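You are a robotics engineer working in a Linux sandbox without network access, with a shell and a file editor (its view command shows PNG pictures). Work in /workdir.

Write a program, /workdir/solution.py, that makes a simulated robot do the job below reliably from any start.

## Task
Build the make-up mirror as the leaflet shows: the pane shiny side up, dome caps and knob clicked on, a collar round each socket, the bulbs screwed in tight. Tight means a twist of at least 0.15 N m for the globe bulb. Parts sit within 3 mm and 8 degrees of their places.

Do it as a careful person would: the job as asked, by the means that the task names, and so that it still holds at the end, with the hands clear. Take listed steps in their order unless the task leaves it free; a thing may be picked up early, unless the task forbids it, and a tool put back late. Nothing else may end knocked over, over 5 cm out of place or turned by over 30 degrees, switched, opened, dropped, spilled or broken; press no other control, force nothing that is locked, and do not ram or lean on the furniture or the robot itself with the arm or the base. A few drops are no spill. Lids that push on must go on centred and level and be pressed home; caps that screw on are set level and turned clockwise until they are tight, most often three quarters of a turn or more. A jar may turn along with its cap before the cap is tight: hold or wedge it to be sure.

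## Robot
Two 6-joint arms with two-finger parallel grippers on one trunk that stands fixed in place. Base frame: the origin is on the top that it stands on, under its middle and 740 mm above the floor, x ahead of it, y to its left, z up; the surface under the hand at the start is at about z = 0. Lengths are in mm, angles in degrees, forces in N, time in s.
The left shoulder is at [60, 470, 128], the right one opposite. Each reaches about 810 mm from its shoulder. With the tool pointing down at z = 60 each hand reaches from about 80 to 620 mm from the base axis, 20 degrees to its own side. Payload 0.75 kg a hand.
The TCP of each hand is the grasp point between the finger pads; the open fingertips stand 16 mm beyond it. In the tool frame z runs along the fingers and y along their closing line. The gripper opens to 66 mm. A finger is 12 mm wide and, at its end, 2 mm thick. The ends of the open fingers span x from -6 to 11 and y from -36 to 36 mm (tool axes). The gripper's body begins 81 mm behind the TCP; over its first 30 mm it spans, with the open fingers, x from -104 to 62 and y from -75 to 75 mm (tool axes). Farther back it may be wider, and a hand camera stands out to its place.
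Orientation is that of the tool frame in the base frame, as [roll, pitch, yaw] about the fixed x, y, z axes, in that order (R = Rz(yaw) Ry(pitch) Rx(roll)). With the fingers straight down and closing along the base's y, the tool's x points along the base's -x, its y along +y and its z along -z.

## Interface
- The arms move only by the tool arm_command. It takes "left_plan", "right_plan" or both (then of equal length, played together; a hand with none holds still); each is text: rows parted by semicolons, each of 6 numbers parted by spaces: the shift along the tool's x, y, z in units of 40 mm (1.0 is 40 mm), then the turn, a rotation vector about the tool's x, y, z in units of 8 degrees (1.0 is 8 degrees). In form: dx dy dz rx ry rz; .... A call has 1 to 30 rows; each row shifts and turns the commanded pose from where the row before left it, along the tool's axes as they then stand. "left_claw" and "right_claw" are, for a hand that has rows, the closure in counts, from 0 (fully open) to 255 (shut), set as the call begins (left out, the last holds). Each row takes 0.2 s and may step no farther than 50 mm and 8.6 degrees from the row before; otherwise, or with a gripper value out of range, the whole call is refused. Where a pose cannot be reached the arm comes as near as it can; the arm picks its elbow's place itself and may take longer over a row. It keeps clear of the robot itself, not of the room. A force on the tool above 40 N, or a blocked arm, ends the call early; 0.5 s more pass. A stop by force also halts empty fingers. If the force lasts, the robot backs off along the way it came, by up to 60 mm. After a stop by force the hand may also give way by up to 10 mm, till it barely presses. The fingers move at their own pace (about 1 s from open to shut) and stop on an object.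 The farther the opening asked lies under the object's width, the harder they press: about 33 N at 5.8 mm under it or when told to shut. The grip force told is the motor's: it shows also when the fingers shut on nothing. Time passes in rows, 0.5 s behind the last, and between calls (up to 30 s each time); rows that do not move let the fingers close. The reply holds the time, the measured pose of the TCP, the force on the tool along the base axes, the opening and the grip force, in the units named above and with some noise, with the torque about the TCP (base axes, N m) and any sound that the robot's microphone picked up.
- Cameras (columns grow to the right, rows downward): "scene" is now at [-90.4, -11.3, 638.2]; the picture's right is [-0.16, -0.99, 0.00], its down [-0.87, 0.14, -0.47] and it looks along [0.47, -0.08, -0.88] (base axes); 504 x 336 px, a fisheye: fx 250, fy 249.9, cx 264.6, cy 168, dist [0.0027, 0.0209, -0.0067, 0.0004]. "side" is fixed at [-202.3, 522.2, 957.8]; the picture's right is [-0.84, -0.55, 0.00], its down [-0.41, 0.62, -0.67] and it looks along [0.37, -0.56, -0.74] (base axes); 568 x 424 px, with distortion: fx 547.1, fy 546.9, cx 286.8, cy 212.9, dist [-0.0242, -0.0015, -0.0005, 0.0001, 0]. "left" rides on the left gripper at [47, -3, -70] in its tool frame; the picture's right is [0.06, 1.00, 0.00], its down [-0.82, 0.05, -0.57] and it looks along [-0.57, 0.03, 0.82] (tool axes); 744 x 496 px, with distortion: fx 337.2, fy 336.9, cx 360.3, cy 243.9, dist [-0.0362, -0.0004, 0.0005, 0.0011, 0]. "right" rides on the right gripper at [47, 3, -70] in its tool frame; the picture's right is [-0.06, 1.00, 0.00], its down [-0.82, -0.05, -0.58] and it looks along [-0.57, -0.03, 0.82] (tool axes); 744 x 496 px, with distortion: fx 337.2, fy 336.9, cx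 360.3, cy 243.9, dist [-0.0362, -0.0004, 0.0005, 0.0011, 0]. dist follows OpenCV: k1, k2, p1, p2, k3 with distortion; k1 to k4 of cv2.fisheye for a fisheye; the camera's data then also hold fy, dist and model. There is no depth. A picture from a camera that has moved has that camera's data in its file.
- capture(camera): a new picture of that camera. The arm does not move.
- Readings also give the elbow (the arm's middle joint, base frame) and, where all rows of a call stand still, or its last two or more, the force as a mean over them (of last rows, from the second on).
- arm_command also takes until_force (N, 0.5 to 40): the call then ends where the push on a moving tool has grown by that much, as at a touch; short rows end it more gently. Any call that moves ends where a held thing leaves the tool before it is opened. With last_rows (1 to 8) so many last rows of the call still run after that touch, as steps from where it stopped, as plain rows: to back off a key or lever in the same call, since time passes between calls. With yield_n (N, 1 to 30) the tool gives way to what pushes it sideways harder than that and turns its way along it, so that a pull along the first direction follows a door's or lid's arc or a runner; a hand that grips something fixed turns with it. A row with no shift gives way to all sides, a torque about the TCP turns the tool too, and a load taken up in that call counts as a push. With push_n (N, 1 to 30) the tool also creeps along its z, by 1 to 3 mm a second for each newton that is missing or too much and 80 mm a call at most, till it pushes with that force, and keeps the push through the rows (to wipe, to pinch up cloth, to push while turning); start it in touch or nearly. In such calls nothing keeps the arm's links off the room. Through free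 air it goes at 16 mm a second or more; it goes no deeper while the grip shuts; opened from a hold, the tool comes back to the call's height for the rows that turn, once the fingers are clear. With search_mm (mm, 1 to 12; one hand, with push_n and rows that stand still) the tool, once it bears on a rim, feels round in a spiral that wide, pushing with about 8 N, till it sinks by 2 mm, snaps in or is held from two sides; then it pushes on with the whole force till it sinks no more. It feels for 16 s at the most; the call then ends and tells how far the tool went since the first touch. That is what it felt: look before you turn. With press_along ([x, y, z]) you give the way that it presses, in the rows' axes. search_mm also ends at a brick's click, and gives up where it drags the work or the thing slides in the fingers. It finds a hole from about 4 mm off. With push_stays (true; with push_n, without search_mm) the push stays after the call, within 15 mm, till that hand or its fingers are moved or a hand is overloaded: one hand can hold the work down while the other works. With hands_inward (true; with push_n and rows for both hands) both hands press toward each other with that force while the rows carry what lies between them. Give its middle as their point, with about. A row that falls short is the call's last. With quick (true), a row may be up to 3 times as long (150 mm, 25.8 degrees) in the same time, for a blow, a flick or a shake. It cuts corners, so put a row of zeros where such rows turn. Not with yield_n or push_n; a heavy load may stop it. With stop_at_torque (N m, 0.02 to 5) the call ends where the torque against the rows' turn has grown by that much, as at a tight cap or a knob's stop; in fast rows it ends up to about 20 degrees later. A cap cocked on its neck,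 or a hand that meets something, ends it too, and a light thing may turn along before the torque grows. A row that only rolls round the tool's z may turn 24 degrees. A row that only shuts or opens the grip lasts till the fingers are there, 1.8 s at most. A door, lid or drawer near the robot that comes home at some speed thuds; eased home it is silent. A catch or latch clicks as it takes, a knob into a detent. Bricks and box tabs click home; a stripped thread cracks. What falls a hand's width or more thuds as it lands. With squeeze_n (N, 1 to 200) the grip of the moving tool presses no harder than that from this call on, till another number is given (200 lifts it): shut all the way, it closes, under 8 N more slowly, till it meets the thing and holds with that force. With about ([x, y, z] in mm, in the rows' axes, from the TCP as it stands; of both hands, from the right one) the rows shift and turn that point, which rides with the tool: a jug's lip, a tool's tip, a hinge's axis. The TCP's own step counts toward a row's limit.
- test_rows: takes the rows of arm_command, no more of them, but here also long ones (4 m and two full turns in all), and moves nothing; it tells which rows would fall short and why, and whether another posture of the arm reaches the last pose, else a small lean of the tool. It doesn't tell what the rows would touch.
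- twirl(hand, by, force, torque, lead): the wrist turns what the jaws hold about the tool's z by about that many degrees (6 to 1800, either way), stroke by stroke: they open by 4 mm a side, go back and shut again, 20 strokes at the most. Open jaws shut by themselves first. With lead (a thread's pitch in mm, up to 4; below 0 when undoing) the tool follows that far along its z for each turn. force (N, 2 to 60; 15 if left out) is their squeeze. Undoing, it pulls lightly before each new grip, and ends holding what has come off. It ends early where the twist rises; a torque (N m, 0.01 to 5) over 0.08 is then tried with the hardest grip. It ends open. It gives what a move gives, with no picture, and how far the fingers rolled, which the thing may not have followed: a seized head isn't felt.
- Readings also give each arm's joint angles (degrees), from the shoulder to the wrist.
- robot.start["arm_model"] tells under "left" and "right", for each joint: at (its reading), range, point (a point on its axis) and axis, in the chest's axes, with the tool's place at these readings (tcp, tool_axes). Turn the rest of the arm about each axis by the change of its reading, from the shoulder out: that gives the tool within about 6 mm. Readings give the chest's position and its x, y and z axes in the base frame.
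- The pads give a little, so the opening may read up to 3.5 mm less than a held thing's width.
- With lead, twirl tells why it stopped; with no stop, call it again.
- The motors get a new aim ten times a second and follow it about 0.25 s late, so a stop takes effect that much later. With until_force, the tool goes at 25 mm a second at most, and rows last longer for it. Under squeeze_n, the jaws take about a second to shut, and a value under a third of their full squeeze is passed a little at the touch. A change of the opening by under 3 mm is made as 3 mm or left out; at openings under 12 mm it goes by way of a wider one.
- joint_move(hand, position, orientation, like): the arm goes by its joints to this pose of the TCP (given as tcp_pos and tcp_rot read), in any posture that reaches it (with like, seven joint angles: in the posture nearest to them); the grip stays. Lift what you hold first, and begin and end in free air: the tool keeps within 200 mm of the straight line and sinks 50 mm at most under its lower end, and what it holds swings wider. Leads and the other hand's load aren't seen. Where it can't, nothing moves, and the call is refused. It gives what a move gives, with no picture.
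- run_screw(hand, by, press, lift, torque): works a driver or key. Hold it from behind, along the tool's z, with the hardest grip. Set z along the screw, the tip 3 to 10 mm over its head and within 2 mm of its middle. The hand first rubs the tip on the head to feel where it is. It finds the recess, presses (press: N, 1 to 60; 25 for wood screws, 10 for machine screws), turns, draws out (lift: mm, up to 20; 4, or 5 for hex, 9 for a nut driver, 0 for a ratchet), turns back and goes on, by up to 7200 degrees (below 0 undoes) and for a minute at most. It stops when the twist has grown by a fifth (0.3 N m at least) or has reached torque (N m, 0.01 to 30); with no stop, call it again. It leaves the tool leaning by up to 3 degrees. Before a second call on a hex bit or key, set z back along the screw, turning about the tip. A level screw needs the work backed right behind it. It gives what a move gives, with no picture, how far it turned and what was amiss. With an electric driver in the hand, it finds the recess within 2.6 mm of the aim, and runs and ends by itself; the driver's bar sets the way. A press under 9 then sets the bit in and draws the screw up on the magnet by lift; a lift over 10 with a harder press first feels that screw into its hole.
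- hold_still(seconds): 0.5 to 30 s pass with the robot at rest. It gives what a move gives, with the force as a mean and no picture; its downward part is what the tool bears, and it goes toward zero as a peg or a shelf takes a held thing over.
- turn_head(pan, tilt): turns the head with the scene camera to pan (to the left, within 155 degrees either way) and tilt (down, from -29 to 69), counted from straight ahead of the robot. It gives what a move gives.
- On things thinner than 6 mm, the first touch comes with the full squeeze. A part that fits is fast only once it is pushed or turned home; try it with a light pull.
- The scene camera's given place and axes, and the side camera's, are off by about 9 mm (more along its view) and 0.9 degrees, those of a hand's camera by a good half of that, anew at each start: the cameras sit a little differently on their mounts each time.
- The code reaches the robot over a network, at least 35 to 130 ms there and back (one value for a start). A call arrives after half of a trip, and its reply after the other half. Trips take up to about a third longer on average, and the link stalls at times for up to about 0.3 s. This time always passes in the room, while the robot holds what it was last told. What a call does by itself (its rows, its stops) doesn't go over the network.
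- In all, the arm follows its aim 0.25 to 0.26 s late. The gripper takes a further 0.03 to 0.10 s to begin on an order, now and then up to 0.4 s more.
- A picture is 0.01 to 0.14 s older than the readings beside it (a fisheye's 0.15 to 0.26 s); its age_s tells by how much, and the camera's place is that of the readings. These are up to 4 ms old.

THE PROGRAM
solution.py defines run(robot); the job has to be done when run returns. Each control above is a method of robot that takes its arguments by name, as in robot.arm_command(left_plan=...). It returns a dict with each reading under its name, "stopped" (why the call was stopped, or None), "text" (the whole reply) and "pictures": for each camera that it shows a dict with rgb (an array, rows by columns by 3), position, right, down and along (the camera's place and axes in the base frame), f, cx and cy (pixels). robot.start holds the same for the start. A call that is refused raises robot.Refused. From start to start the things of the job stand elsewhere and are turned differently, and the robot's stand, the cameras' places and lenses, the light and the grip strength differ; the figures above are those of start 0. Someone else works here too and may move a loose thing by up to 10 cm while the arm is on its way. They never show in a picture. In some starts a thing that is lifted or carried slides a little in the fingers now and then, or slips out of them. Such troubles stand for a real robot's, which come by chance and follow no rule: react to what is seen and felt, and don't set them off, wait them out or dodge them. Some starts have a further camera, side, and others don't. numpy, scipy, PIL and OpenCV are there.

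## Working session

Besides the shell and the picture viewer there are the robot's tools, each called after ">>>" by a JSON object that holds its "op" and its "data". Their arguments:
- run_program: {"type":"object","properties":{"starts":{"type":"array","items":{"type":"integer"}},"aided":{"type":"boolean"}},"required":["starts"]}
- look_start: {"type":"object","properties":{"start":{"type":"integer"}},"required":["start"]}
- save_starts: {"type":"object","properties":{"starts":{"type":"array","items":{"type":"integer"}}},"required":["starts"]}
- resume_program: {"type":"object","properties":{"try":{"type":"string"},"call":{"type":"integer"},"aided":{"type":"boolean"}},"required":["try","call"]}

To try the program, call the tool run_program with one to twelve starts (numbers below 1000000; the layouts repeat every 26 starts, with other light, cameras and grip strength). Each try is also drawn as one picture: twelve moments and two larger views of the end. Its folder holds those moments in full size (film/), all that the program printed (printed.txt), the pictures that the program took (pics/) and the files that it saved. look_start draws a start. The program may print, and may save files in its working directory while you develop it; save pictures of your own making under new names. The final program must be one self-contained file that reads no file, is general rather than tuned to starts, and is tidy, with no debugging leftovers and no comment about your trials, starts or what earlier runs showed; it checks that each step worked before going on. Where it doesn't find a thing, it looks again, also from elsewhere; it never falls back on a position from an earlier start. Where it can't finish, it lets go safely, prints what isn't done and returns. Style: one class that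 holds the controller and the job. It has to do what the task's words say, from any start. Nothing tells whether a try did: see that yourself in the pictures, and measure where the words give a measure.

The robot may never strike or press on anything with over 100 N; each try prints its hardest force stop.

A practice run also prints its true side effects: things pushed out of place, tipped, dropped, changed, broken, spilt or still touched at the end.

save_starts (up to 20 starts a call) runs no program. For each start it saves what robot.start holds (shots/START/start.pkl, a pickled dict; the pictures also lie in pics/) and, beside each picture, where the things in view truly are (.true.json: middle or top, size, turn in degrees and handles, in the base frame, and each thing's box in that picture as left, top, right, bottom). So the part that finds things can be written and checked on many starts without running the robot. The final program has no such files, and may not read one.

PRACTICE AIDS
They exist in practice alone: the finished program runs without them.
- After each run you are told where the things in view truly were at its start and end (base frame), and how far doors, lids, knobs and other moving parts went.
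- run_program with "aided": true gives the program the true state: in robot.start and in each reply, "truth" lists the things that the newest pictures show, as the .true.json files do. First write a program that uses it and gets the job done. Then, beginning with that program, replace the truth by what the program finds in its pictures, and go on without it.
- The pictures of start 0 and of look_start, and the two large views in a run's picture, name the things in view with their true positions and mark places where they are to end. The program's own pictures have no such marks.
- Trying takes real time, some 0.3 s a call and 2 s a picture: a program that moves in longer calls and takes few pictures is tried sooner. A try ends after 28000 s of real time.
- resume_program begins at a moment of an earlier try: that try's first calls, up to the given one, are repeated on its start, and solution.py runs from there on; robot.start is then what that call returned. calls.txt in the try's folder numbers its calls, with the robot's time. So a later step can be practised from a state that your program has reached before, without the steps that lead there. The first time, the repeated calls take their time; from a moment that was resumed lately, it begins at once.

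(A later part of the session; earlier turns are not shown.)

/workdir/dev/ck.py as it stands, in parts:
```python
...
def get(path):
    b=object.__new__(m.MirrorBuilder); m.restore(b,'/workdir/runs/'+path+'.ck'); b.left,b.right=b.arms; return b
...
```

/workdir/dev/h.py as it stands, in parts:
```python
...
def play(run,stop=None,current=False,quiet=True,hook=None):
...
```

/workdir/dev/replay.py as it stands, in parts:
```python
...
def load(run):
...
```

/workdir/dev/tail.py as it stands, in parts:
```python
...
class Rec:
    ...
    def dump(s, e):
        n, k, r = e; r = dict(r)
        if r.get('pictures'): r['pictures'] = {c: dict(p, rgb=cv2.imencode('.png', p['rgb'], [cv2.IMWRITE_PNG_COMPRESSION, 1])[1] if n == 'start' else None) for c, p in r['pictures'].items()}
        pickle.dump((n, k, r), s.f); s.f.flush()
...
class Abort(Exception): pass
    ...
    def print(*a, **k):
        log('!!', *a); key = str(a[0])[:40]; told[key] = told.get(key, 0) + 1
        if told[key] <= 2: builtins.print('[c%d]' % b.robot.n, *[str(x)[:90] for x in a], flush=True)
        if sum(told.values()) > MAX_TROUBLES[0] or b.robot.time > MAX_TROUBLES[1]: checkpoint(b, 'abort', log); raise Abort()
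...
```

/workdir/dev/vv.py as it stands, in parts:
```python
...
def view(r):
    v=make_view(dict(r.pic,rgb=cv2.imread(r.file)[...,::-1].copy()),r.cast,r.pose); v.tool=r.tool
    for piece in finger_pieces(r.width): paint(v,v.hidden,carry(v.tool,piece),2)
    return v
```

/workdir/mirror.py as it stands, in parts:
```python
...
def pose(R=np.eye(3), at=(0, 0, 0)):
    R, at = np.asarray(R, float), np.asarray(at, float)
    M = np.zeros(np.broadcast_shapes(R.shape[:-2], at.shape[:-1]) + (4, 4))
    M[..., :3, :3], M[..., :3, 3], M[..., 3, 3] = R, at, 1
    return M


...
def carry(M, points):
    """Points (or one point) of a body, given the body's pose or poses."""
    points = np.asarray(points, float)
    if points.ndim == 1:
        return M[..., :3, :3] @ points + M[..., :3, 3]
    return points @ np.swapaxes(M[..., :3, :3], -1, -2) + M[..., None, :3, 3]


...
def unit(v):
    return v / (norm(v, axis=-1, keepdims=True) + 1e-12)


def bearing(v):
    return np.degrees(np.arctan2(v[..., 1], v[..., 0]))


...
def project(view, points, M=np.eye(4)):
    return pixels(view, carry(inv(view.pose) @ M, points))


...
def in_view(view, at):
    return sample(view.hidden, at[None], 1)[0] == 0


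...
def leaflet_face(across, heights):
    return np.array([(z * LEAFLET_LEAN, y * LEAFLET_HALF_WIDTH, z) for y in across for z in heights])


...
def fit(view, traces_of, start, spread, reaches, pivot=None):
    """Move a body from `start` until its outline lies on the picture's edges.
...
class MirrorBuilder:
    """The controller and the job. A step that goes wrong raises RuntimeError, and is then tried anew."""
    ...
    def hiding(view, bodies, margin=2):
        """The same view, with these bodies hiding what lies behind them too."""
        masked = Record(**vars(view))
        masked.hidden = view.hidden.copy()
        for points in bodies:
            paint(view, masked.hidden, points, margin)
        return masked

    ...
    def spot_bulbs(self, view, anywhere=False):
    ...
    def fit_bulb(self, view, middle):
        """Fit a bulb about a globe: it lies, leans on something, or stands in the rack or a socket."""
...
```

```bash
cd /workdir/dev; for f in ed.py h.py ck.py mc.py p2.py d2.py d5.py d6.py d9.py tail.py ../exp/full.py replay.py; do echo "### $f"; cat $f; done; cp -r /workdir/src /workdir/src_v2
```

```text
### ed.py
def edit(p,*pairs):
    p='/workdir/src/'+p if '/' not in p else p
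    s=open(p).read()
    for a,b in zip(pairs[::2],pairs[1::2]):
        assert s.count(a)==1,(p,a,s.count(a)); s=s.replace(a,b)
    open(p,'w').write(s)
def between(p,a,b,new):
    p='/workdir/src/'+p if '/' not in p else p
    s=open(p).read(); assert s.count(a)==1,(a,s.count(a)); i=s.index(a); j=s.index(b,i+1) if b else len(s)
    open(p,'w').write(s[:i]+new+s[j:])
### h.py
"""harness: b,views = play(run, until=call)  -- replays a run with its own (or the current) code"""
import sys,types,io,contextlib,re; sys.path.insert(0,'/workdir/dev')
from replay import *
from numpy.linalg import inv,norm
def play(run,stop=None,current=False,quiet=True,hook=None):
    src=open(f'/workdir/runs/{run}/solution.py').read()
    if current: src=open('/workdir/mirror.py').read()+'\n'+(src[src.index('import pickle, time as _time'):] if 'import pickle, time as _time' in src else '')
    m=types.ModuleType('m'); exec(compile(src,'sol','exec'),vars(m)); R=Replay(run,stop); m.Rec=lambda r:r; m.checkpoint=lambda *a:None; import os; os.chdir('/workdir/tmp')
    box=m.Record(views=[],b=None,m=m,R=R)
    look=m.MirrorBuilder.look
    def look2(s,arm,*a,**k):
        v=look(s,arm,*a,**k); box.b=s; v.n=R.n; v.file=R.file; v.arm=arm; v.grip=arm.held and arm.held.grip.copy(); v.frame=s.frame; box.views=box.views[-3:]+[v]; return v
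    m.MirrorBuilder.look=look2
    if hook: hook(m,box)
    with contextlib.redirect_stdout(io.StringIO() if quiet else sys.stdout),contextlib.redirect_stderr(io.StringIO() if quiet else sys.stderr):
        try: m.run(R)
        except End as e: box.end=str(e)
    return box
def show(m,v,items,zoom=2,reach=2,around=None,size=300):
    im=cv2.resize(np.clip(v.image[...,::-1]-6,0,255).astype(np.uint8),None,fx=zoom,fy=zoom,interpolation=cv2.INTER_CUBIC)
    for tr,M in items:
      for points,ahead,away,colour in tr(v,M):
        if not len(points): continue
        at=m.project(v,points,M); normal=m.unit(m.project(v,ahead,M)-at)@[[0,-1],[1,0]]; normal*=np.sign((normal*(m.project(v,away,M)-at)).sum(1))[:,None]
        f,c=m.find_edges(v,at,normal,colour,reach); d=((f-at)*normal).sum(1); free=m.in_view(v,at)
        for a,dd,cc,fr in zip(at,d,c,free):
            if fr: cv2.circle(im,tuple(int(x*zoom+(zoom-1)/2+.5) for x in a),2 if zoom>1 else 1,(255,0,0) if not cc else (0,255,0) if abs(dd)<.9 else (0,0,255),-1)
    if around is not None:
        c=(m.project(v,np.asarray(around,float))*zoom).astype(int); im=im[max(c[1]-size,0):c[1]+size,max(c[0]-size,0):c[0]+size]
    return im
### ck.py
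import sys,types,pickle,time; sys.path[:0]=['/workdir/tmp','/workdir']
m=types.ModuleType('m'); exec(compile(open('/workdir/mirror.py').read()+'\n'+open('/workdir/dev/tail.py').read(),'mirror.py','exec'),vars(m))
globals().update({k:v for k,v in vars(m).items() if not k.startswith('__')})
def get(path):
    b=object.__new__(m.MirrorBuilder); m.restore(b,'/workdir/runs/'+path+'.ck'); b.left,b.right=b.arms; return b
tilt=lambda T:180-lean_of(T)
### mc.py
"""mc.py N seed [kinds]: planner coverage for dropped parts"""
from p2 import *
import collections
def dropped(b,part,rng,way):
    kind=part.kind; p=part.pose[:3,3].copy(); d=rng.uniform(0,360); u=spin(2,d)[:,0]; far=rng.uniform(0,130)
    blocks=b.obstacles(skip=part)
    def at(s):
        c=p+u*s
        if kind is BULB: return pose(spin(2,d+yaw)@spin(1,LYING_LEAN),(c[0],c[1],22.5))
        if way=='up': return pose(at=(c[0],c[1],0))
        if way=='top': return pose(spin(1,180),(c[0],c[1],kind.height))
        return pose(spin(2,d+90+yaw/9)@spin(1,90),(c[0],c[1],kind.radius))@shift(0,0,-kind.height/2)
    def free(M):
        if kind is BULB: return (distance_to(blocks,carry(M,[(0,0,0),(0,0,-32),(0,0,-52)]))>(22.5,14,8)).all()
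        c=carry(M,(0,0,kind.height/2)); return distance_to(blocks,c[None])[0]>kind.radius+.3 and c[0]>-60 and abs(c[1])<760
    for _ in range(50):
        yaw=rng.uniform(-180,180)
        if free(at(0)): break
    else: return None
    s=0
    while s<(far if way=='side' or kind is BULB else far/2) and free(at(s+1)): s+=1
    return at(s)
def cases(N,seed,kinds):
    rng=np.random.default_rng(seed); W={}
    for i in range(N):
        L=int(rng.integers(26)); 
        if L not in W: W[L]=layout(L)
        w=W[L]; b=object.__new__(m.MirrorBuilder); vars(b).update(vars(w)); b.pane_fitted=True; b.place_frame(b.frame)
        kind=kinds[i%len(kinds)]; k=[j for j,x in enumerate(KINDS) if x is kind][0]
        b.fitted=[Record(kind=x,seat=s,height=x.seated,done=True,tries=0) for x in KINDS[:k] for s in range(len(x.seats))]
        mine=[p for p in w.loose if p.kind is kind and p.pose[2,3]<30 and not (L==18 and p.pose[0,3]<0)]
        if not mine: continue
        old=mine[rng.integers(len(mine))]
        b.loose=[p for p in w.loose if any(p.kind is x for x in KINDS[k+1:])]+[old]
        way=rng.choice(['side','side','up','top'] if kind is not COLLAR else ['up','up','side']) if kind is not BULB else 'lie'
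        M=dropped(b,old,rng,way)
        if M is None: continue
        b.loose[-1]=Record(kind=kind,pose=M,doubt=500)
        for a in b.arms: a.q=a.home.copy()
        yield i,L,b,kind,str(way),M
def solvable(b,kind):
    for n in range(5):
        try: p=b.plan(kind)
        except RuntimeError: return False
        if not p.lay: return True
        b.loose[-1]=Record(kind=kind,pose=p.lay.place.pose,doubt=500)
    return False
if __name__=='__main__':
    kinds=[k for k in KINDS if len(sys.argv)<4 or k.name[0] in sys.argv[3]]
    n=collections.Counter(); bad=collections.defaultdict(list); t=time.time()
    for i,L,b,kind,way,M in cases(int(sys.argv[1]),int(sys.argv[2]),kinds):
        n[kind.name,way]+=1
        part=b.loose[-1]; room=distance_to(b.obstacles(skip=part),b.middle(part)[None])[0]-kind.radius
        if not solvable(b,kind): bad[kind.name,way].append('%d:L%d(%.0f,%.0f)r%.0f'%(i,L,*M[:2,3],room))
    for k in sorted(n): print(k,len(bad[k]),'/',n[k],' '.join(bad[k][:14]))
    print(time.time()-t)
### p2.py
from ck import *
import glob,os,copy
cv2.setNumThreads(1)
np.set_printoptions(precision=1,suppress=True,linewidth=200)
def layout(L):
    for f in sorted(glob.glob('/workdir/runs/0*_start*/step1.ck'),reverse=True):
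        r=f.split('/')[-2]
        if int(r[:3])>=17 and int(r.split('start')[1])%26==L:
            b=get(r+'/step1')
            if b.right.calibrated:
                for k,v in vars(m.MirrorBuilder(type('R',(),dict(start=pickle.load(open('/workdir/shots/0/start.pkl','rb'))))())).items():
                    if not hasattr(b,k): setattr(b,k,v)
                return b
    import p1
    w=p1.world(L); b=object.__new__(m.MirrorBuilder); vars(b).update(vars(w))
    for p in b.loose: p.kind=next(k for k in KINDS if k.name==p.kind.name)
    return b
def simulate(b,kinds=KINDS,stop=False):
    out=''
    b.pane_fitted=True; b.place_frame(b.frame)
    for kind in kinds:
        out+=' |'
        for i in range(16):
            if not b.open_seats(kind) or not any(p.kind is kind for p in b.loose): break
            for a in b.arms: a.q=a.home.copy()
            try: p=b.plan(kind)
            except RuntimeError:
                out+=' FAIL%s seats%s'%([tuple(map(int,x.pose[:2,3])) for x in b.loose if x.kind is kind],b.open_seats(kind))
                if stop: return out
                break
            g=p.grasp; b.forget(g.part); a=g.arm; a.q=b.joints(a,g.tool)
            if p.lay: b.loose.append(Record(kind=g.part.kind,pose=p.lay.place.pose,doubt=500)); out+=' %s>'%(a.name[0])+('%.0f(%.0f,%.0f)'%(p.cost,*g.part.pose[:2,3]) if p.cost>18 else '')
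            else:
                pl=b.insertion(a,g.part,g.grip); r=Record(kind=kind,seat=pl.seat,height=kind.seated,done=True,tries=0); out+=' %s%.0f'%(a.name[0],p.cost)+('(%.0f,%.0f)'%tuple(g.part.pose[:2,3]) if p.cost>14 else ''); b.fitted.append(r)
                if kind is BULB:
                    try: r.height=99; st=b.screwing_stance(r); t=tilt(b.tool(st.arm,b.upright(st.arm,b.seat_pose(r)[:3,3]))); out+='/%d'%t*bool(t>2)+('' if st.most-st.least==320 else '[%d]'%(st.most-st.least)); r.height=91
                    except RuntimeError: out+='/NOSCREW'
    return out
if __name__=='__main__':
  for s in map(int,sys.argv[1:]):
    b=layout(s); t=time.time(); print('%d n%d'%(s,len(b.loose)),simulate(b),'%.0fs'%(time.time()-t),flush=True)
### d2.py
from ck import *
np.set_printoptions(precision=1,suppress=True,linewidth=200)
b=get('023_start84/abort')
print(parts(b))
print('leaflet',b.leaflet[:3,3],bearing(b.leaflet[:3,0]),'frame',b.frame[:3,3])
p=[p for p in b.loose if p.kind is CAP][0]
print(p.pose)
for arm in b.arms:
  for cr in (False,True):
    width=min(2*9+(9 if cr else 20),66)
    tools,tilts=b.grasp_poses(p,width,cr)
    q=b.joints(arm,tools); ok=~np.isnan(q).any(1)
    print(arm.name,cr,len(tools),ok.sum(),[ (round(g.cost,1),round(tilt(g.tool))) for g in b.grasps(arm,p,False,cr)])
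    if ok.any():
        g=b.gaps(arm,q[ok],b.obstacles(skip=p),width)
        for t,tt,gg in zip(tools[ok],tilts[ok],g): print('   ',tt,round(bearing(-t[:3,0])),gg.argmin(),round(gg.min(),1))
### d5.py
from p2 import *
b=layout(18); b.pane_fitted=True; b.place_frame(b.frame)
b.loose=[p for p in b.loose if p.kind is BULB]; arm=b.right; blocks=b.obstacles()
def slack(tools,width):
    q=b.joints(arm,tools); ok=~np.isnan(q).any(1); s=np.full(len(q),-99.)
    if ok.any():
        g=b.gaps(arm,q[ok],blocks,width); s[ok]=np.minimum(g[:,np.r_[gripper_balls(width)[:,3],[36]*4]>9].min(1),3*b.leeway(arm,q[ok]).min(1))
    return s,q
for c in (-37,-347),(-26,-342):
  for width in 66,:
   for slope in 0,15,30,45:
    best=[]
    for side in -1,1:
      for sl in {slope,-slope}:
        tools,tilts=tool_poses(np.array([*c,12.]),(3.8,side*(width/2+1),15.7),np.arange(0,360,4),np.arange(-64,65,2),(sl,))
        s,q=slack(tools,width); i=s.argmax(); best.append((round(s[i],1),side,sl,tilts[i],round(tilt(tools[i])),round(bearing(tools[i,:3,2])),q[i].round(),tools[i,:3,1].round(2)))
    best.sort(key=lambda x:-x[0]); print(c,width,*best[0]); print('       ',*best[1])
### d6.py
from h import *
import pickle
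keep=[]
def hook(m,box):
    ob=m.MirrorBuilder.observe
    def g(s,view,*a):
        n=box.R.n
        if 122<=n<=272: keep.append((n,view,[(p.pose.copy()) for p in s.loose if p.kind is m.CAP]))
        return ob(s,view,*a)
    m.MirrorBuilder.observe=g
box=play('023_start78',stop=273,hook=hook); m=box.m; b=box.b
truth=lambda n: (291,127,9) if n<200 else (172,119,9) if n<230 else (548,-525,9)
for n,v,ps in keep:
    c=np.array(truth(n),float); at=m.project(v,c)
    if not m.in_view(v,at[None])[0]: continue
    ray=m.unit(c-v.pose[:3,3]); found=[s for s in b.spot_small_parts(v,[m.CAP]) if norm(s.pose[:3,3]-c)<25]
    out='c%d d%.0f el%.0f:'%(n,norm(c-v.pose[:3,3]),np.degrees(np.arcsin(-ray[2])))
    out+=''.join(' found lean%.0f yaw%.0f %.2f'%(m.lean_of(s.pose),m.bearing(s.pose[:3,2]),s.share) for s in found)
    mask=(v.masks['gold']>.5); ys,xs=np.nonzero(mask); k=np.hypot(xs-at[0],ys-at[1])<5500/norm(c-v.pose[:3,3])
    if not k.any(): print(out,'no blob'); continue
    p=b.resting_points(v,(xs[k].mean(),ys[k].mean()),8)
    if not p: print(out,'no point',ray); continue
    p=p[0]; cen=m.shift(0,0,-8)
    up=b.fit_part(v,m.CAP,m.pose(at=p)@cen,(6,6,1,0,0,0)); out+=' | up %.2f z%.1f'%(up.share,up.pose[2,3])
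    r=p+(0,0,1); T=[b.fit_part(v,m.CAP,m.pose(m.spin(2,y)@m.spin(1,90),r)@cen,(6,6,1,0,0,10),m.pose(at=r)) for y in range(0,360,15)]
    T.sort(key=lambda s:-s.share); S=[]
    for s in T:
        if all(s.pose[:3,2]@o.pose[:3,2]<.95 for o in S): S.append(s)
    print(out,' | '.join('yaw%.0f %.2f z%.1f'%(m.bearing(s.pose[:3,2]),s.share,s.pose[2,3]) for s in S[:3]))
### d9.py
from h import *
keep=[]; c=np.array([549,-34,22.])
def hook(m,box):
    sb=m.MirrorBuilder.spot_bulbs
    def g(s,view,*a):
        r=sb(s,view,*a); n=box.R.n
        at=m.project(view,c)
        if (n<66 or 800<n) and 0<at[0]<744 and 0<at[1]<496 and m.carry(inv(view.pose),c)[2]>0:
            im=np.clip(view.image[...,::-1]-6,0,255).astype(np.uint8).copy(); cv2.drawContours(im,cv2.findContours(view.hidden,cv2.RETR_LIST,cv2.CHAIN_APPROX_NONE)[0],-1,(255,0,255),1)
            im=cv2.copyMakeBorder(im,60,60,60,60,0)[int(at[1]):int(at[1])+120,int(at[0]):int(at[0])+120]; im=cv2.resize(im,None,fx=2,fy=2)
            cv2.putText(im,'%d %s %s'%(n,'A' if a else '',any(norm(x.pose[:3,3]-c)<20 for x in r)),(2,14),0,.5,(0,255,255),1); keep.append(im)
        return r
    m.MirrorBuilder.spot_bulbs=g
box=play('023_start79',stop=887,hook=hook)
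keep+=[keep[0]*0]*(-len(keep)%6); cv2.imwrite('/workdir/tmp/a.png',np.vstack([np.hstack(keep[i:i+6]) for i in range(0,len(keep),6)]))
### tail.py
import pickle, time as _time, traceback, os
np.set_printoptions(precision=2, suppress=True, linewidth=200)
cv2.setNumThreads(1)
class Rec:
    def __init__(s, robot):
        s.r = robot; s.start = robot.start; s.Refused = robot.Refused; s.n = 0; s.time = robot.start['time']; s.pics = 0
        s.f = open('log.pkl', 'wb'); s.dump(('start', {}, robot.start))
    def dump(s, e):
        n, k, r = e; r = dict(r)
        if r.get('pictures'): r['pictures'] = {c: dict(p, rgb=cv2.imencode('.png', p['rgb'], [cv2.IMWRITE_PNG_COMPRESSION, 1])[1] if n == 'start' else None) for c, p in r['pictures'].items()}
        pickle.dump((n, k, r), s.f); s.f.flush()
    def __getattr__(s, n):
        f = getattr(s.r, n)
        def g(**k):
            try: r = f(**k)
            except s.Refused as e:
                s.dump((n, k, dict(refused=str(e)))); raise
            s.n += 1; s.time = r.get('time', s.time); s.pics += n == 'capture'; s.last = r; s.dump((n, k, r)); return r
        return g
def state(b):
    d = {k: v for k, v in vars(b).items() if k != 'robot'}
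    return d
def checkpoint(b, name, log=None):
    class P(pickle.Pickler):
        def persistent_id(s, o):
            for i, k in enumerate(KINDS):
                if o is k: return i
    P(open(name + '.ck', 'wb')).dump(state(b)); log('checkpoint', name) if log else say(b, 'checkpoint', name)
def restore(b, path):
    class U(pickle.Unpickler):
        def persistent_load(s, i): return KINDS[i]
    vars(b).update(U(open(path, 'rb')).load())
def say(b, *a):
    print('[%d c%d p%d]' % (b.robot.time, b.robot.n, b.robot.pics), *a, flush=True)
def parts(b):
    return ' '.join('%s(%.0f,%.0f,%.0f%s)' % (p.kind.name[:4], *p.pose[:3, 3], '|%.0f' % lean_of(p.pose) if lean_of(p.pose) > 1 else '') for p in sorted(b.loose, key=lambda p: p.kind.name))
def brief(b, arm, r):
    import re
    t = [l for l in r['text'].split('\n') if not re.match(r'(left|right)[_ ](tcp|force|ft|grip|grasp|joint|elbow|mean)|chest|head|time', l)]
    return 'F %s w %.1f %s' % (np.array(r.get(arm.name + '_mean force', r[arm.name + '_force'])), arm.width, ' '.join(t)[:260])
def where(b, arm, seat):
    return carry(b.tool(arm), arm.held.grip[:3, 3]) - b.on_frame(arm.held.kind.seats[seat])
def resumed(robot, path):
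    b = object.__new__(MirrorBuilder); restore(b, '/workdir/runs/' + path + '.ck'); b.robot = Rec(robot)
    b.left, b.right = b.arms
    b.read(robot.start if 'left_tcp_pos' in robot.start else robot.hold_still(seconds=0.5)); return b
class Abort(Exception): pass
MAX_TROUBLES = [14, 2600]
def traced(b):
    """Write a trace of the steps into trace.txt; print only troubles."""
    global print
    import builtins
    T = open('trace.txt', 'w'); B = MirrorBuilder
    def log(*a): builtins.print('[%d c%d]' % (b.robot.time, b.robot.n), *a, file=T, flush=True)
    told = {}
    def print(*a, **k):
        log('!!', *a); key = str(a[0])[:40]; told[key] = told.get(key, 0) + 1
        if told[key] <= 2: builtins.print('[c%d]' % b.robot.n, *[str(x)[:90] for x in a], flush=True)
        if sum(told.values()) > MAX_TROUBLES[0] or b.robot.time > MAX_TROUBLES[1]: checkpoint(b, 'abort', log); raise Abort()
    def wrap(name, text):
        f = getattr(B, name)
        def g(s, *a, **k):
            r = f(s, *a, **k)
            try: log(name, text(r, *a, **k))
            except Exception as e: log(name, 'log error', repr(e))
            return r
        setattr(B, name, g)
    def rel(arm):
        p = b.load_pose(arm)[:3, 3]
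        if arm.held.kind is None: return p
        d = [p - b.on_frame(x) for x in arm.held.kind.seats]; return min(d, key=norm)
    tl = lambda T_: 180 - lean_of(T_)
    wrap('plan', lambda r, kind: '%s %s at %s lean %.0f tilt %.0f cost %.1f %s' % (kind.name, r.grasp.arm.name, r.grasp.part.pose[:3, 3].round(), lean_of(r.grasp.part.pose), tl(r.grasp.tool), r.cost, 'relay %s' % r.lay.place.pose[:3, 3] if r.lay else ''))
    wrap('pick', lambda r, g: '%s w %.1f' % (r, g.arm.width))
    wrap('measure_grip', lambda r, arm, v: '%s %s' % (arm.held.grip[:3, 3], arm.held.grip[:3, 2]))
    wrap('measure_frame', lambda r, *a: '%s %.2f' % (r[:3, 3], bearing(r[:3, 0])))
    wrap('track', lambda r, v, kind, *a: 'n %d share %.2f z %.1f lean %.1f' % (r.count, r.share, r.pose[2, 3], lean_of(r.pose)))
    wrap('settle', lambda r, arm, goal, point, *a: carry(b.tool(arm), point) - carry(goal, point))
    wrap('press', lambda r, arm, f, n, **k: '%s %s %s %s' % (f, k or '', rel(arm) if arm.held else b.tool(arm)[:3, 3], brief(b, arm, r)))
    wrap('click', lambda r, arm, p: '%s %s' % (b.snapped, rel(arm) if arm.held else b.tool(arm)[:3, 3]))
    wrap('measure_globe', lambda r, arm, part: '%s h %.1f' % (r - b.on_frame(SOCKETS[part.seat]), part.height))
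    wrap('roll', lambda r, arm, *a, **k: '%.0f %s tz %.2f' % (arm.q[5], r['stopped'] and r['stopped'][:50], r[arm.name + '_ft_torque'][2]))
    wrap('tighten', lambda r, arm: '%s %.1f %s' % (r, arm.q[5], b.robot.last[arm.name + '_ft_torque']))
    wrap('screwing_stance', lambda r, part: '%s seat %d cost %.1f %d..%d' % (r.arm.name, part.seat, r.cost, r.least, r.most))
    wrap('inspect', lambda r, arm, v, part: '%s %d done %s' % (part.kind.name, part.seat, part.done))
    wrap('insert', lambda r, arm, place: 'DONE seat %d' % place.seat); wrap('screw_in', lambda r, part: 'DONE')
    wrap('find_frame_again', lambda r, arm: '%s %.1f' % (b.frame[:3, 3], bearing(b.frame[:3, 0])))
    wrap('find_pane', lambda r: '%s %.1f' % (b.pane[:3, 3], bearing(b.pane[:3, 0])))
    wrap('pane_plan', lambda h: 'side %.0f t %.0f slew %d flip %d turn %d tilt %d c %.1f' % (bearing(h.edge[:3, 0]), inv(h.edge)[1, 3], h.slew, h.flip, h.turn, h.tilt, h.cost))
    wrap('take_pane', lambda r, h: 'w %.1f' % h.arm.width)
    wrap('measure_pane', lambda r, arm, v: 'grip change %s far holes %s F %s' % (untwist(inv(arm.held.hold.grip) @ arm.held.grip), np.array([h_ - s_ for h_ in carry(r, np.c_[HOLES, np.zeros(4)]) for s_ in [min((b.on_frame(x) for x in STUDS), key=lambda s_: norm(s_ - h_))] if h_[2] < r[2, 3]]).ravel(), b.robot.last.get(arm.name + '_force')))
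    wrap('inspect_pane', lambda r: 'DONE')
    wrap('search', lambda r, *a: parts(b)); wrap('prepare', lambda r: parts(b))
    wrap('calibrate', lambda r, arm: '%s %s %s' % (arm.name, untwist(inv(arm.shoulder) @ arm.base), arm.offset))
    f = B.persist; count = [0]
    def persist(s, *a, **k):
        checkpoint(b, 'step%d' % count[0], log); count[0] += 1
        return f(s, *a, **k)
    B.persist = persist
    return log
### ../exp/full.py
def run(robot):
    b = MirrorBuilder(Rec(robot)); traced(b)
    try: b.build()
    except Abort: pass
    except Exception: traceback.print_exc()
### replay.py
import sys,pickle,glob,cv2,numpy as np; sys.path[:0]=['/workdir/tmp','/workdir']
from mont import mont
np.set_printoptions(precision=2,suppress=True,linewidth=200)
def load(run):
    f=open(f'/workdir/runs/{run}/log.pkl','rb'); L=[]
    while True:
        try: L.append(pickle.load(f))
        except EOFError: break
    pics=sorted(glob.glob(f'/workdir/runs/{run}/pics/*.png'),key=lambda p:int(p.split('/')[-1].split('_')[0]))
    n=sum(e[0]=='capture' for e in L); pics=pics[len(pics)-n:]; i=0
    for name,k,r in L:
        if name=='capture': r['file']=pics[i]; i+=1
        if name=='start':
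            for p in r.get('pictures',{}).values(): p['rgb']=cv2.imdecode(p['rgb'],1)
    return L
class End(BaseException): pass
class Replay:
    class Refused(Exception): pass
    def __init__(s,run,stop=None): s.L=load(run); s.start=s.L[0][2]; s.n=0; s.time=0; s.pics=0; s.stop=stop
    def __getattr__(s,name):
        def g(**k):
            s.n+=1
            if s.n>=len(s.L) or s.n==s.stop: raise End('end')
            n,kk,r=s.L[s.n]
            if name=='arm_command' and n=='capture': s.n-=1; return s.cmd
            while name=='capture' and n=='arm_command' and s.n+1<len(s.L): s.n+=1; s.cmd=r; n,kk,r=s.L[s.n]
            if n=='arm_command': s.cmd=r
            if n!=name: raise End(f'diverged at {s.n}: {name} vs {n}')
            if 'refused' in r: raise s.Refused(r['refused'])
            s.time=r.get('time',s.time); s.last=r
            if n=='capture':
                s.pics+=1; s.file=r['file']; c=kk['camera']; return dict(r,pictures={c:dict(r['pictures'][c],rgb=cv2.imread(r['file'])[...,::-1].copy())})
            return r
        return g
def draw(m,view,items,zoom=1,hidden=True):
    im=np.clip(view.image[...,::-1]-6,0,255).astype(np.uint8).copy()
    if hidden: cv2.drawContours(im,cv2.findContours(view.hidden,cv2.RETR_LIST,cv2.CHAIN_APPROX_NONE)[0],-1,(255,0,255),1)
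    im=cv2.resize(im,None,fx=zoom,fy=zoom,interpolation=cv2.INTER_CUBIC)
    for traces,M,col in items:
        for t in traces(view,M):
            if len(t[0]):
                for u in m.project(view,t[0],M):
                    if abs(u).max()<2000: cv2.circle(im,tuple(int(round((a*zoom+(zoom-1)/2)*8)) for a in u),8,col,-1,shift=3)
    return im
```

```bash
cd /workdir/dev; export OMP_NUM_THREADS=1; cat > d10.py <<'EOF'
from h import *
import pickle
keep=[]; c=np.array([549,-34,22.5])
def hook(m,box):
    ob=m.MirrorBuilder.observe
    def g(s,view,*a):
        n=box.R.n; at=m.project(view,c)
        r=ob(s,view,*a)
        if 0<at[0]<744 and 0<at[1]<496 and m.carry(inv(view.pose),c)[2]>0: keep.append((n,view,s.leaflet.copy()))
        return r
    m.MirrorBuilder.observe=g
box=play('023_start79',stop=887,hook=hook); m=box.m; b=box.b
pickle.dump([(n,{k:v for k,v in vars(v).items() if k!='arm'},L) for n,v,L in keep],open('/workdir/tmp/v79.pkl','wb'))
print([n for n,_,_ in keep])
EOF
time python d10.py; ls -la /workdir/tmp/v79.pkl; df -h /workdir | tail -1
```

```text
[18, 20, 22, 24, 30, 49, 55, 57, 59, 61, 66, 127, 129, 132, 255, 258, 629, 802, 805, 808, 810, 816, 818, 820, 833, 835, 837, 844, 847, 865, 867, 869, 874, 876, 884, 886]
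-rw-r--r-- 1 agent agent 597864886 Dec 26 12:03 /workdir/tmp/v79.pkl
/dev/vda        252G  7.1G   75G   9% /
real	0m31.048s
user	0m29.632s
sys	0m1.396s
```

```bash
cd /workdir/dev; export OMP_NUM_THREADS=1; cat > d11.py <<'EOF'
from ck import *
np.set_printoptions(precision=1,suppress=True,linewidth=200)
b=get('023_start79/step1'); c=np.array([549,-34,22.5])
V=pickle.load(open('/workdir/tmp/v79.pkl','rb'))
for n,v,L in V:
    v=Record(**v); b.leaflet=L; ray=unit(c-v.pose[:3,3]); at=project(v,c)
    if ray[2]>-.45 or not in_view(v,at[None])[0]: continue
    out='%d d%.0f el%.0f'%(n,norm(c-v.pose[:3,3]),-np.degrees(np.arcsin(ray[2])))
    mv=b.hiding(v,[carry(L,leaflet_face([-1,1],[0,80,160,290]))])
    white=((mv.masks['white']>.5)&(mv.hidden==0)).astype(np.uint8); depth=cv2.distanceTransform(white,cv2.DIST_L2,5)
    size=22.5*v.focal[0]/carry(inv(v.pose),c)[2]; yy,xx=np.mgrid[:496,:744]; near=np.hypot(xx-at[0],yy-at[1])<size
    out+=' d/s %.2f'%(depth[near].max()/size)
    for w in mv,v:
        g=fit(w,body_traces,pose(at=c),(10,10,10,0,0,0),(size/3+2,size/6+2,3,2)); s=b.fit_bulb(w,g.pose[:3,3])
        out+=' | globe %.2f %.2f bulb %.2f %.2f'%(g.share,g.whole,s.share,s.whole)+(' %s y%.0f'%(s.pose[:3,3],bearing(s.pose[:3,2])) if s.count else '')
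    print(out,[x.pose[:3,3].round() for x in b.spot_bulbs(mv) if norm(x.pose[:3,3]-c)<30])
print(L[:3,3],bearing(L[:3,0]))
EOF
time python d11.py; grep -n "bulb" ../runs/023_start79/trace.txt | grep plan | tail -4 | cut -c1-200
```

```text
20 d620 el37 d/s 0.82 | globe 0.50 0.32 bulb 0.79 0.56 [547.3 -33.2  22.6] y-24 | globe 0.67 0.67 bulb 0.47 0.47 [546.7 -33.4  22.6] y-136 []
22 d724 el31 d/s 0.73 | globe 0.50 0.18 bulb 0.80 0.37 [550.6 -44.5  21.9] y-36 | globe 0.35 0.18 bulb 0.62 0.37 [552.2 -38.2  21.6] y-27 []
24 d571 el42 d/s 0.71 | globe 0.57 0.29 bulb 0.74 0.46 [545.7 -32.8  22.9] y0 | globe 0.79 0.79 bulb 0.53 0.53 [546.9 -33.9  22. ] y-126 []
30 d433 el49 d/s 0.78 | globe 0.54 0.31 bulb 0.81 0.58 [547.2 -33.6  22.8] y2 | globe 0.73 0.73 bulb 0.50 0.50 [547.  -34.5  21.8] y-147 []
49 d463 el50 d/s 0.99 | globe 0.61 0.44 bulb 1.00 0.42 [547.7 -34.3  22.7] y1 | globe 0.67 0.67 bulb 0.46 0.46 [547.4 -34.5  22.8] y153 []
57 d641 el36 d/s 0.48 | globe 0.47 0.21 bulb 0.53 0.24 [537.2 -32.3  23.2] y-160 | globe 0.82 0.82 bulb 0.54 0.54 [547.9 -33.8  22.5] y138 []
61 d397 el54 d/s 0.76 | globe 0.54 0.31 bulb 0.82 0.54 [545.  -34.5  24.1] y2 | globe 0.76 0.76 bulb 0.75 0.75 [547.5 -34.4  22.1] y1 []
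66 d612 el34 d/s 0.82 | globe 0.61 0.41 bulb 0.62 0.46 [549.1 -34.3  21.7] y11 | globe 0.61 0.61 bulb 0.54 0.53 [547.1 -33.5  22.4] y-158 []
129 d469 el46 d/s 0.77 | globe 0.56 0.31 bulb 0.92 0.37 [548.  -33.1  22.8] y2 | globe 0.77 0.77 bulb 0.57 0.57 [547.8 -33.   23. ] y125 []
132 d389 el60 d/s 0.49 | globe 0.65 0.19 bulb 0.85 0.28 [546.2 -33.9  23.5] y2 | globe 0.81 0.44 bulb 0.46 0.30 [547.1 -34.   22.5] y-143 []
255 d463 el47 d/s 0.88 | globe 0.40 0.19 bulb 0.84 0.52 [549.1 -33.9  23.3] y2 | globe 0.55 0.34 bulb 0.28 0.20 [547.4 -34.3  22.5] y-143 []
258 d388 el61 d/s 0.81 | globe 0.51 0.31 bulb 0.86 0.59 [548.  -33.7  22.5] y1 | globe 0.78 0.78 bulb 0.49 0.49 [547.3 -33.7  22.4] y-145 []
802 d468 el46 d/s 0.75 | globe 0.62 0.36 bulb 0.88 0.59 [548.5 -33.5  23.6] y2 | globe 0.75 0.75 bulb 0.48 0.48 [547.3 -33.1  23.5] y-143 []
805 d391 el60 d/s 0.79 | globe 0.50 0.30 bulb 0.90 0.62 [548.3 -33.9  22.4] y1 | globe 0.78 0.78 bulb 0.51 0.51 [547.5 -33.8  23.1] y-127 []
810 d579 el32 d/s 0.86 | globe 0.63 0.37 bulb 0.77 0.52 [548.3 -33.1  22.5] y4 | globe 0.60 0.52 bulb 0.40 0.37 [546.6 -32.6  22.6] y-135 []
818 d503 el38 d/s 0.61 | globe 0.38 0.18 bulb 0.41 0.23 [537.1 -32.3  22.2] y-43 | globe 0.60 0.55 bulb 0.51 0.51 [546.3 -35.   22.9] y-52 []
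820 d372 el45 d/s 0.83 | globe 0.65 0.42 bulb 0.94 0.70 [548.1 -33.6  22.1] y7 | globe 0.65 0.65 bulb 0.51 0.51 [546.6 -32.8  22.9] y-130 []
837 d329 el53 d/s 0.80 | globe 0.53 0.32 bulb 0.85 0.57 [545.4 -34.5  23.9] y2 | globe 0.72 0.72 bulb 0.88 0.88 [548.  -34.3  21.7] y1 []
844 d468 el46 d/s 0.75 | globe 0.57 0.34 bulb 0.94 0.33 [547.  -32.6  23.4] y3 | globe 0.79 0.79 bulb 0.52 0.52 [547.4 -32.9  23. ] y-151 []
847 d397 el60 d/s 0.52 | globe 0.50 0.16 bulb 0.93 0.31 [547.7 -34.1  23.1] y2 | globe 0.78 0.44 bulb 0.42 0.29 [547.7 -34.5  22. ] y-128 []
869 d339 el51 d/s 0.73 | globe 0.45 0.23 bulb 0.69 0.44 [547.  -34.1  23.4] y1 | globe 0.66 0.50 bulb 0.78 0.65 [548.5 -34.6  21.5] y1 []
876 d520 el36 d/s 0.84 | globe 0.58 0.38 bulb 0.94 0.67 [549.4 -34.2  22.5] y-1 | globe 0.71 0.71 bulb 0.46 0.46 [547.8 -36.2  23.5] y149 []
884 d511 el37 d/s 0.60 | globe 0.36 0.17 bulb 0.44 0.28 [538.4 -35.1  21.4] y40 | globe 0.55 0.55 bulb 0.48 0.48 [547.1 -34.2  22.6] y35 []
886 d325 el54 d/s 0.90 | globe 0.68 0.49 bulb 0.95 0.75 [548.7 -34.2  22.1] y-3 | globe 0.69 0.69 bulb 0.92 0.92 [548.7 -34.1  22. ] y-3 [array([549., -34.,  22.])]
[567.6 116.    0. ] 0.6267562097992414
323:[1311 c717] plan bulb right at [ 344. -240.   23.] lean 68 tilt 17 cost 10.3 relay [130.   60.   22.5]
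331:[1337 c732] plan bulb left at [128.  61.  23.] lean 70 tilt 24 cost 3.9 
365:[1646 c886] plan bulb right at [549. -34.  22.] lean 68 tilt 24 cost 17.8 relay [170.  100.   22.5]
373:[1676 c903] plan bulb left at [175. 100.  23.] lean 70 tilt 24 cost 9.3 
real	0m4.924s
user	0m4.573s
sys	0m0.348s
```

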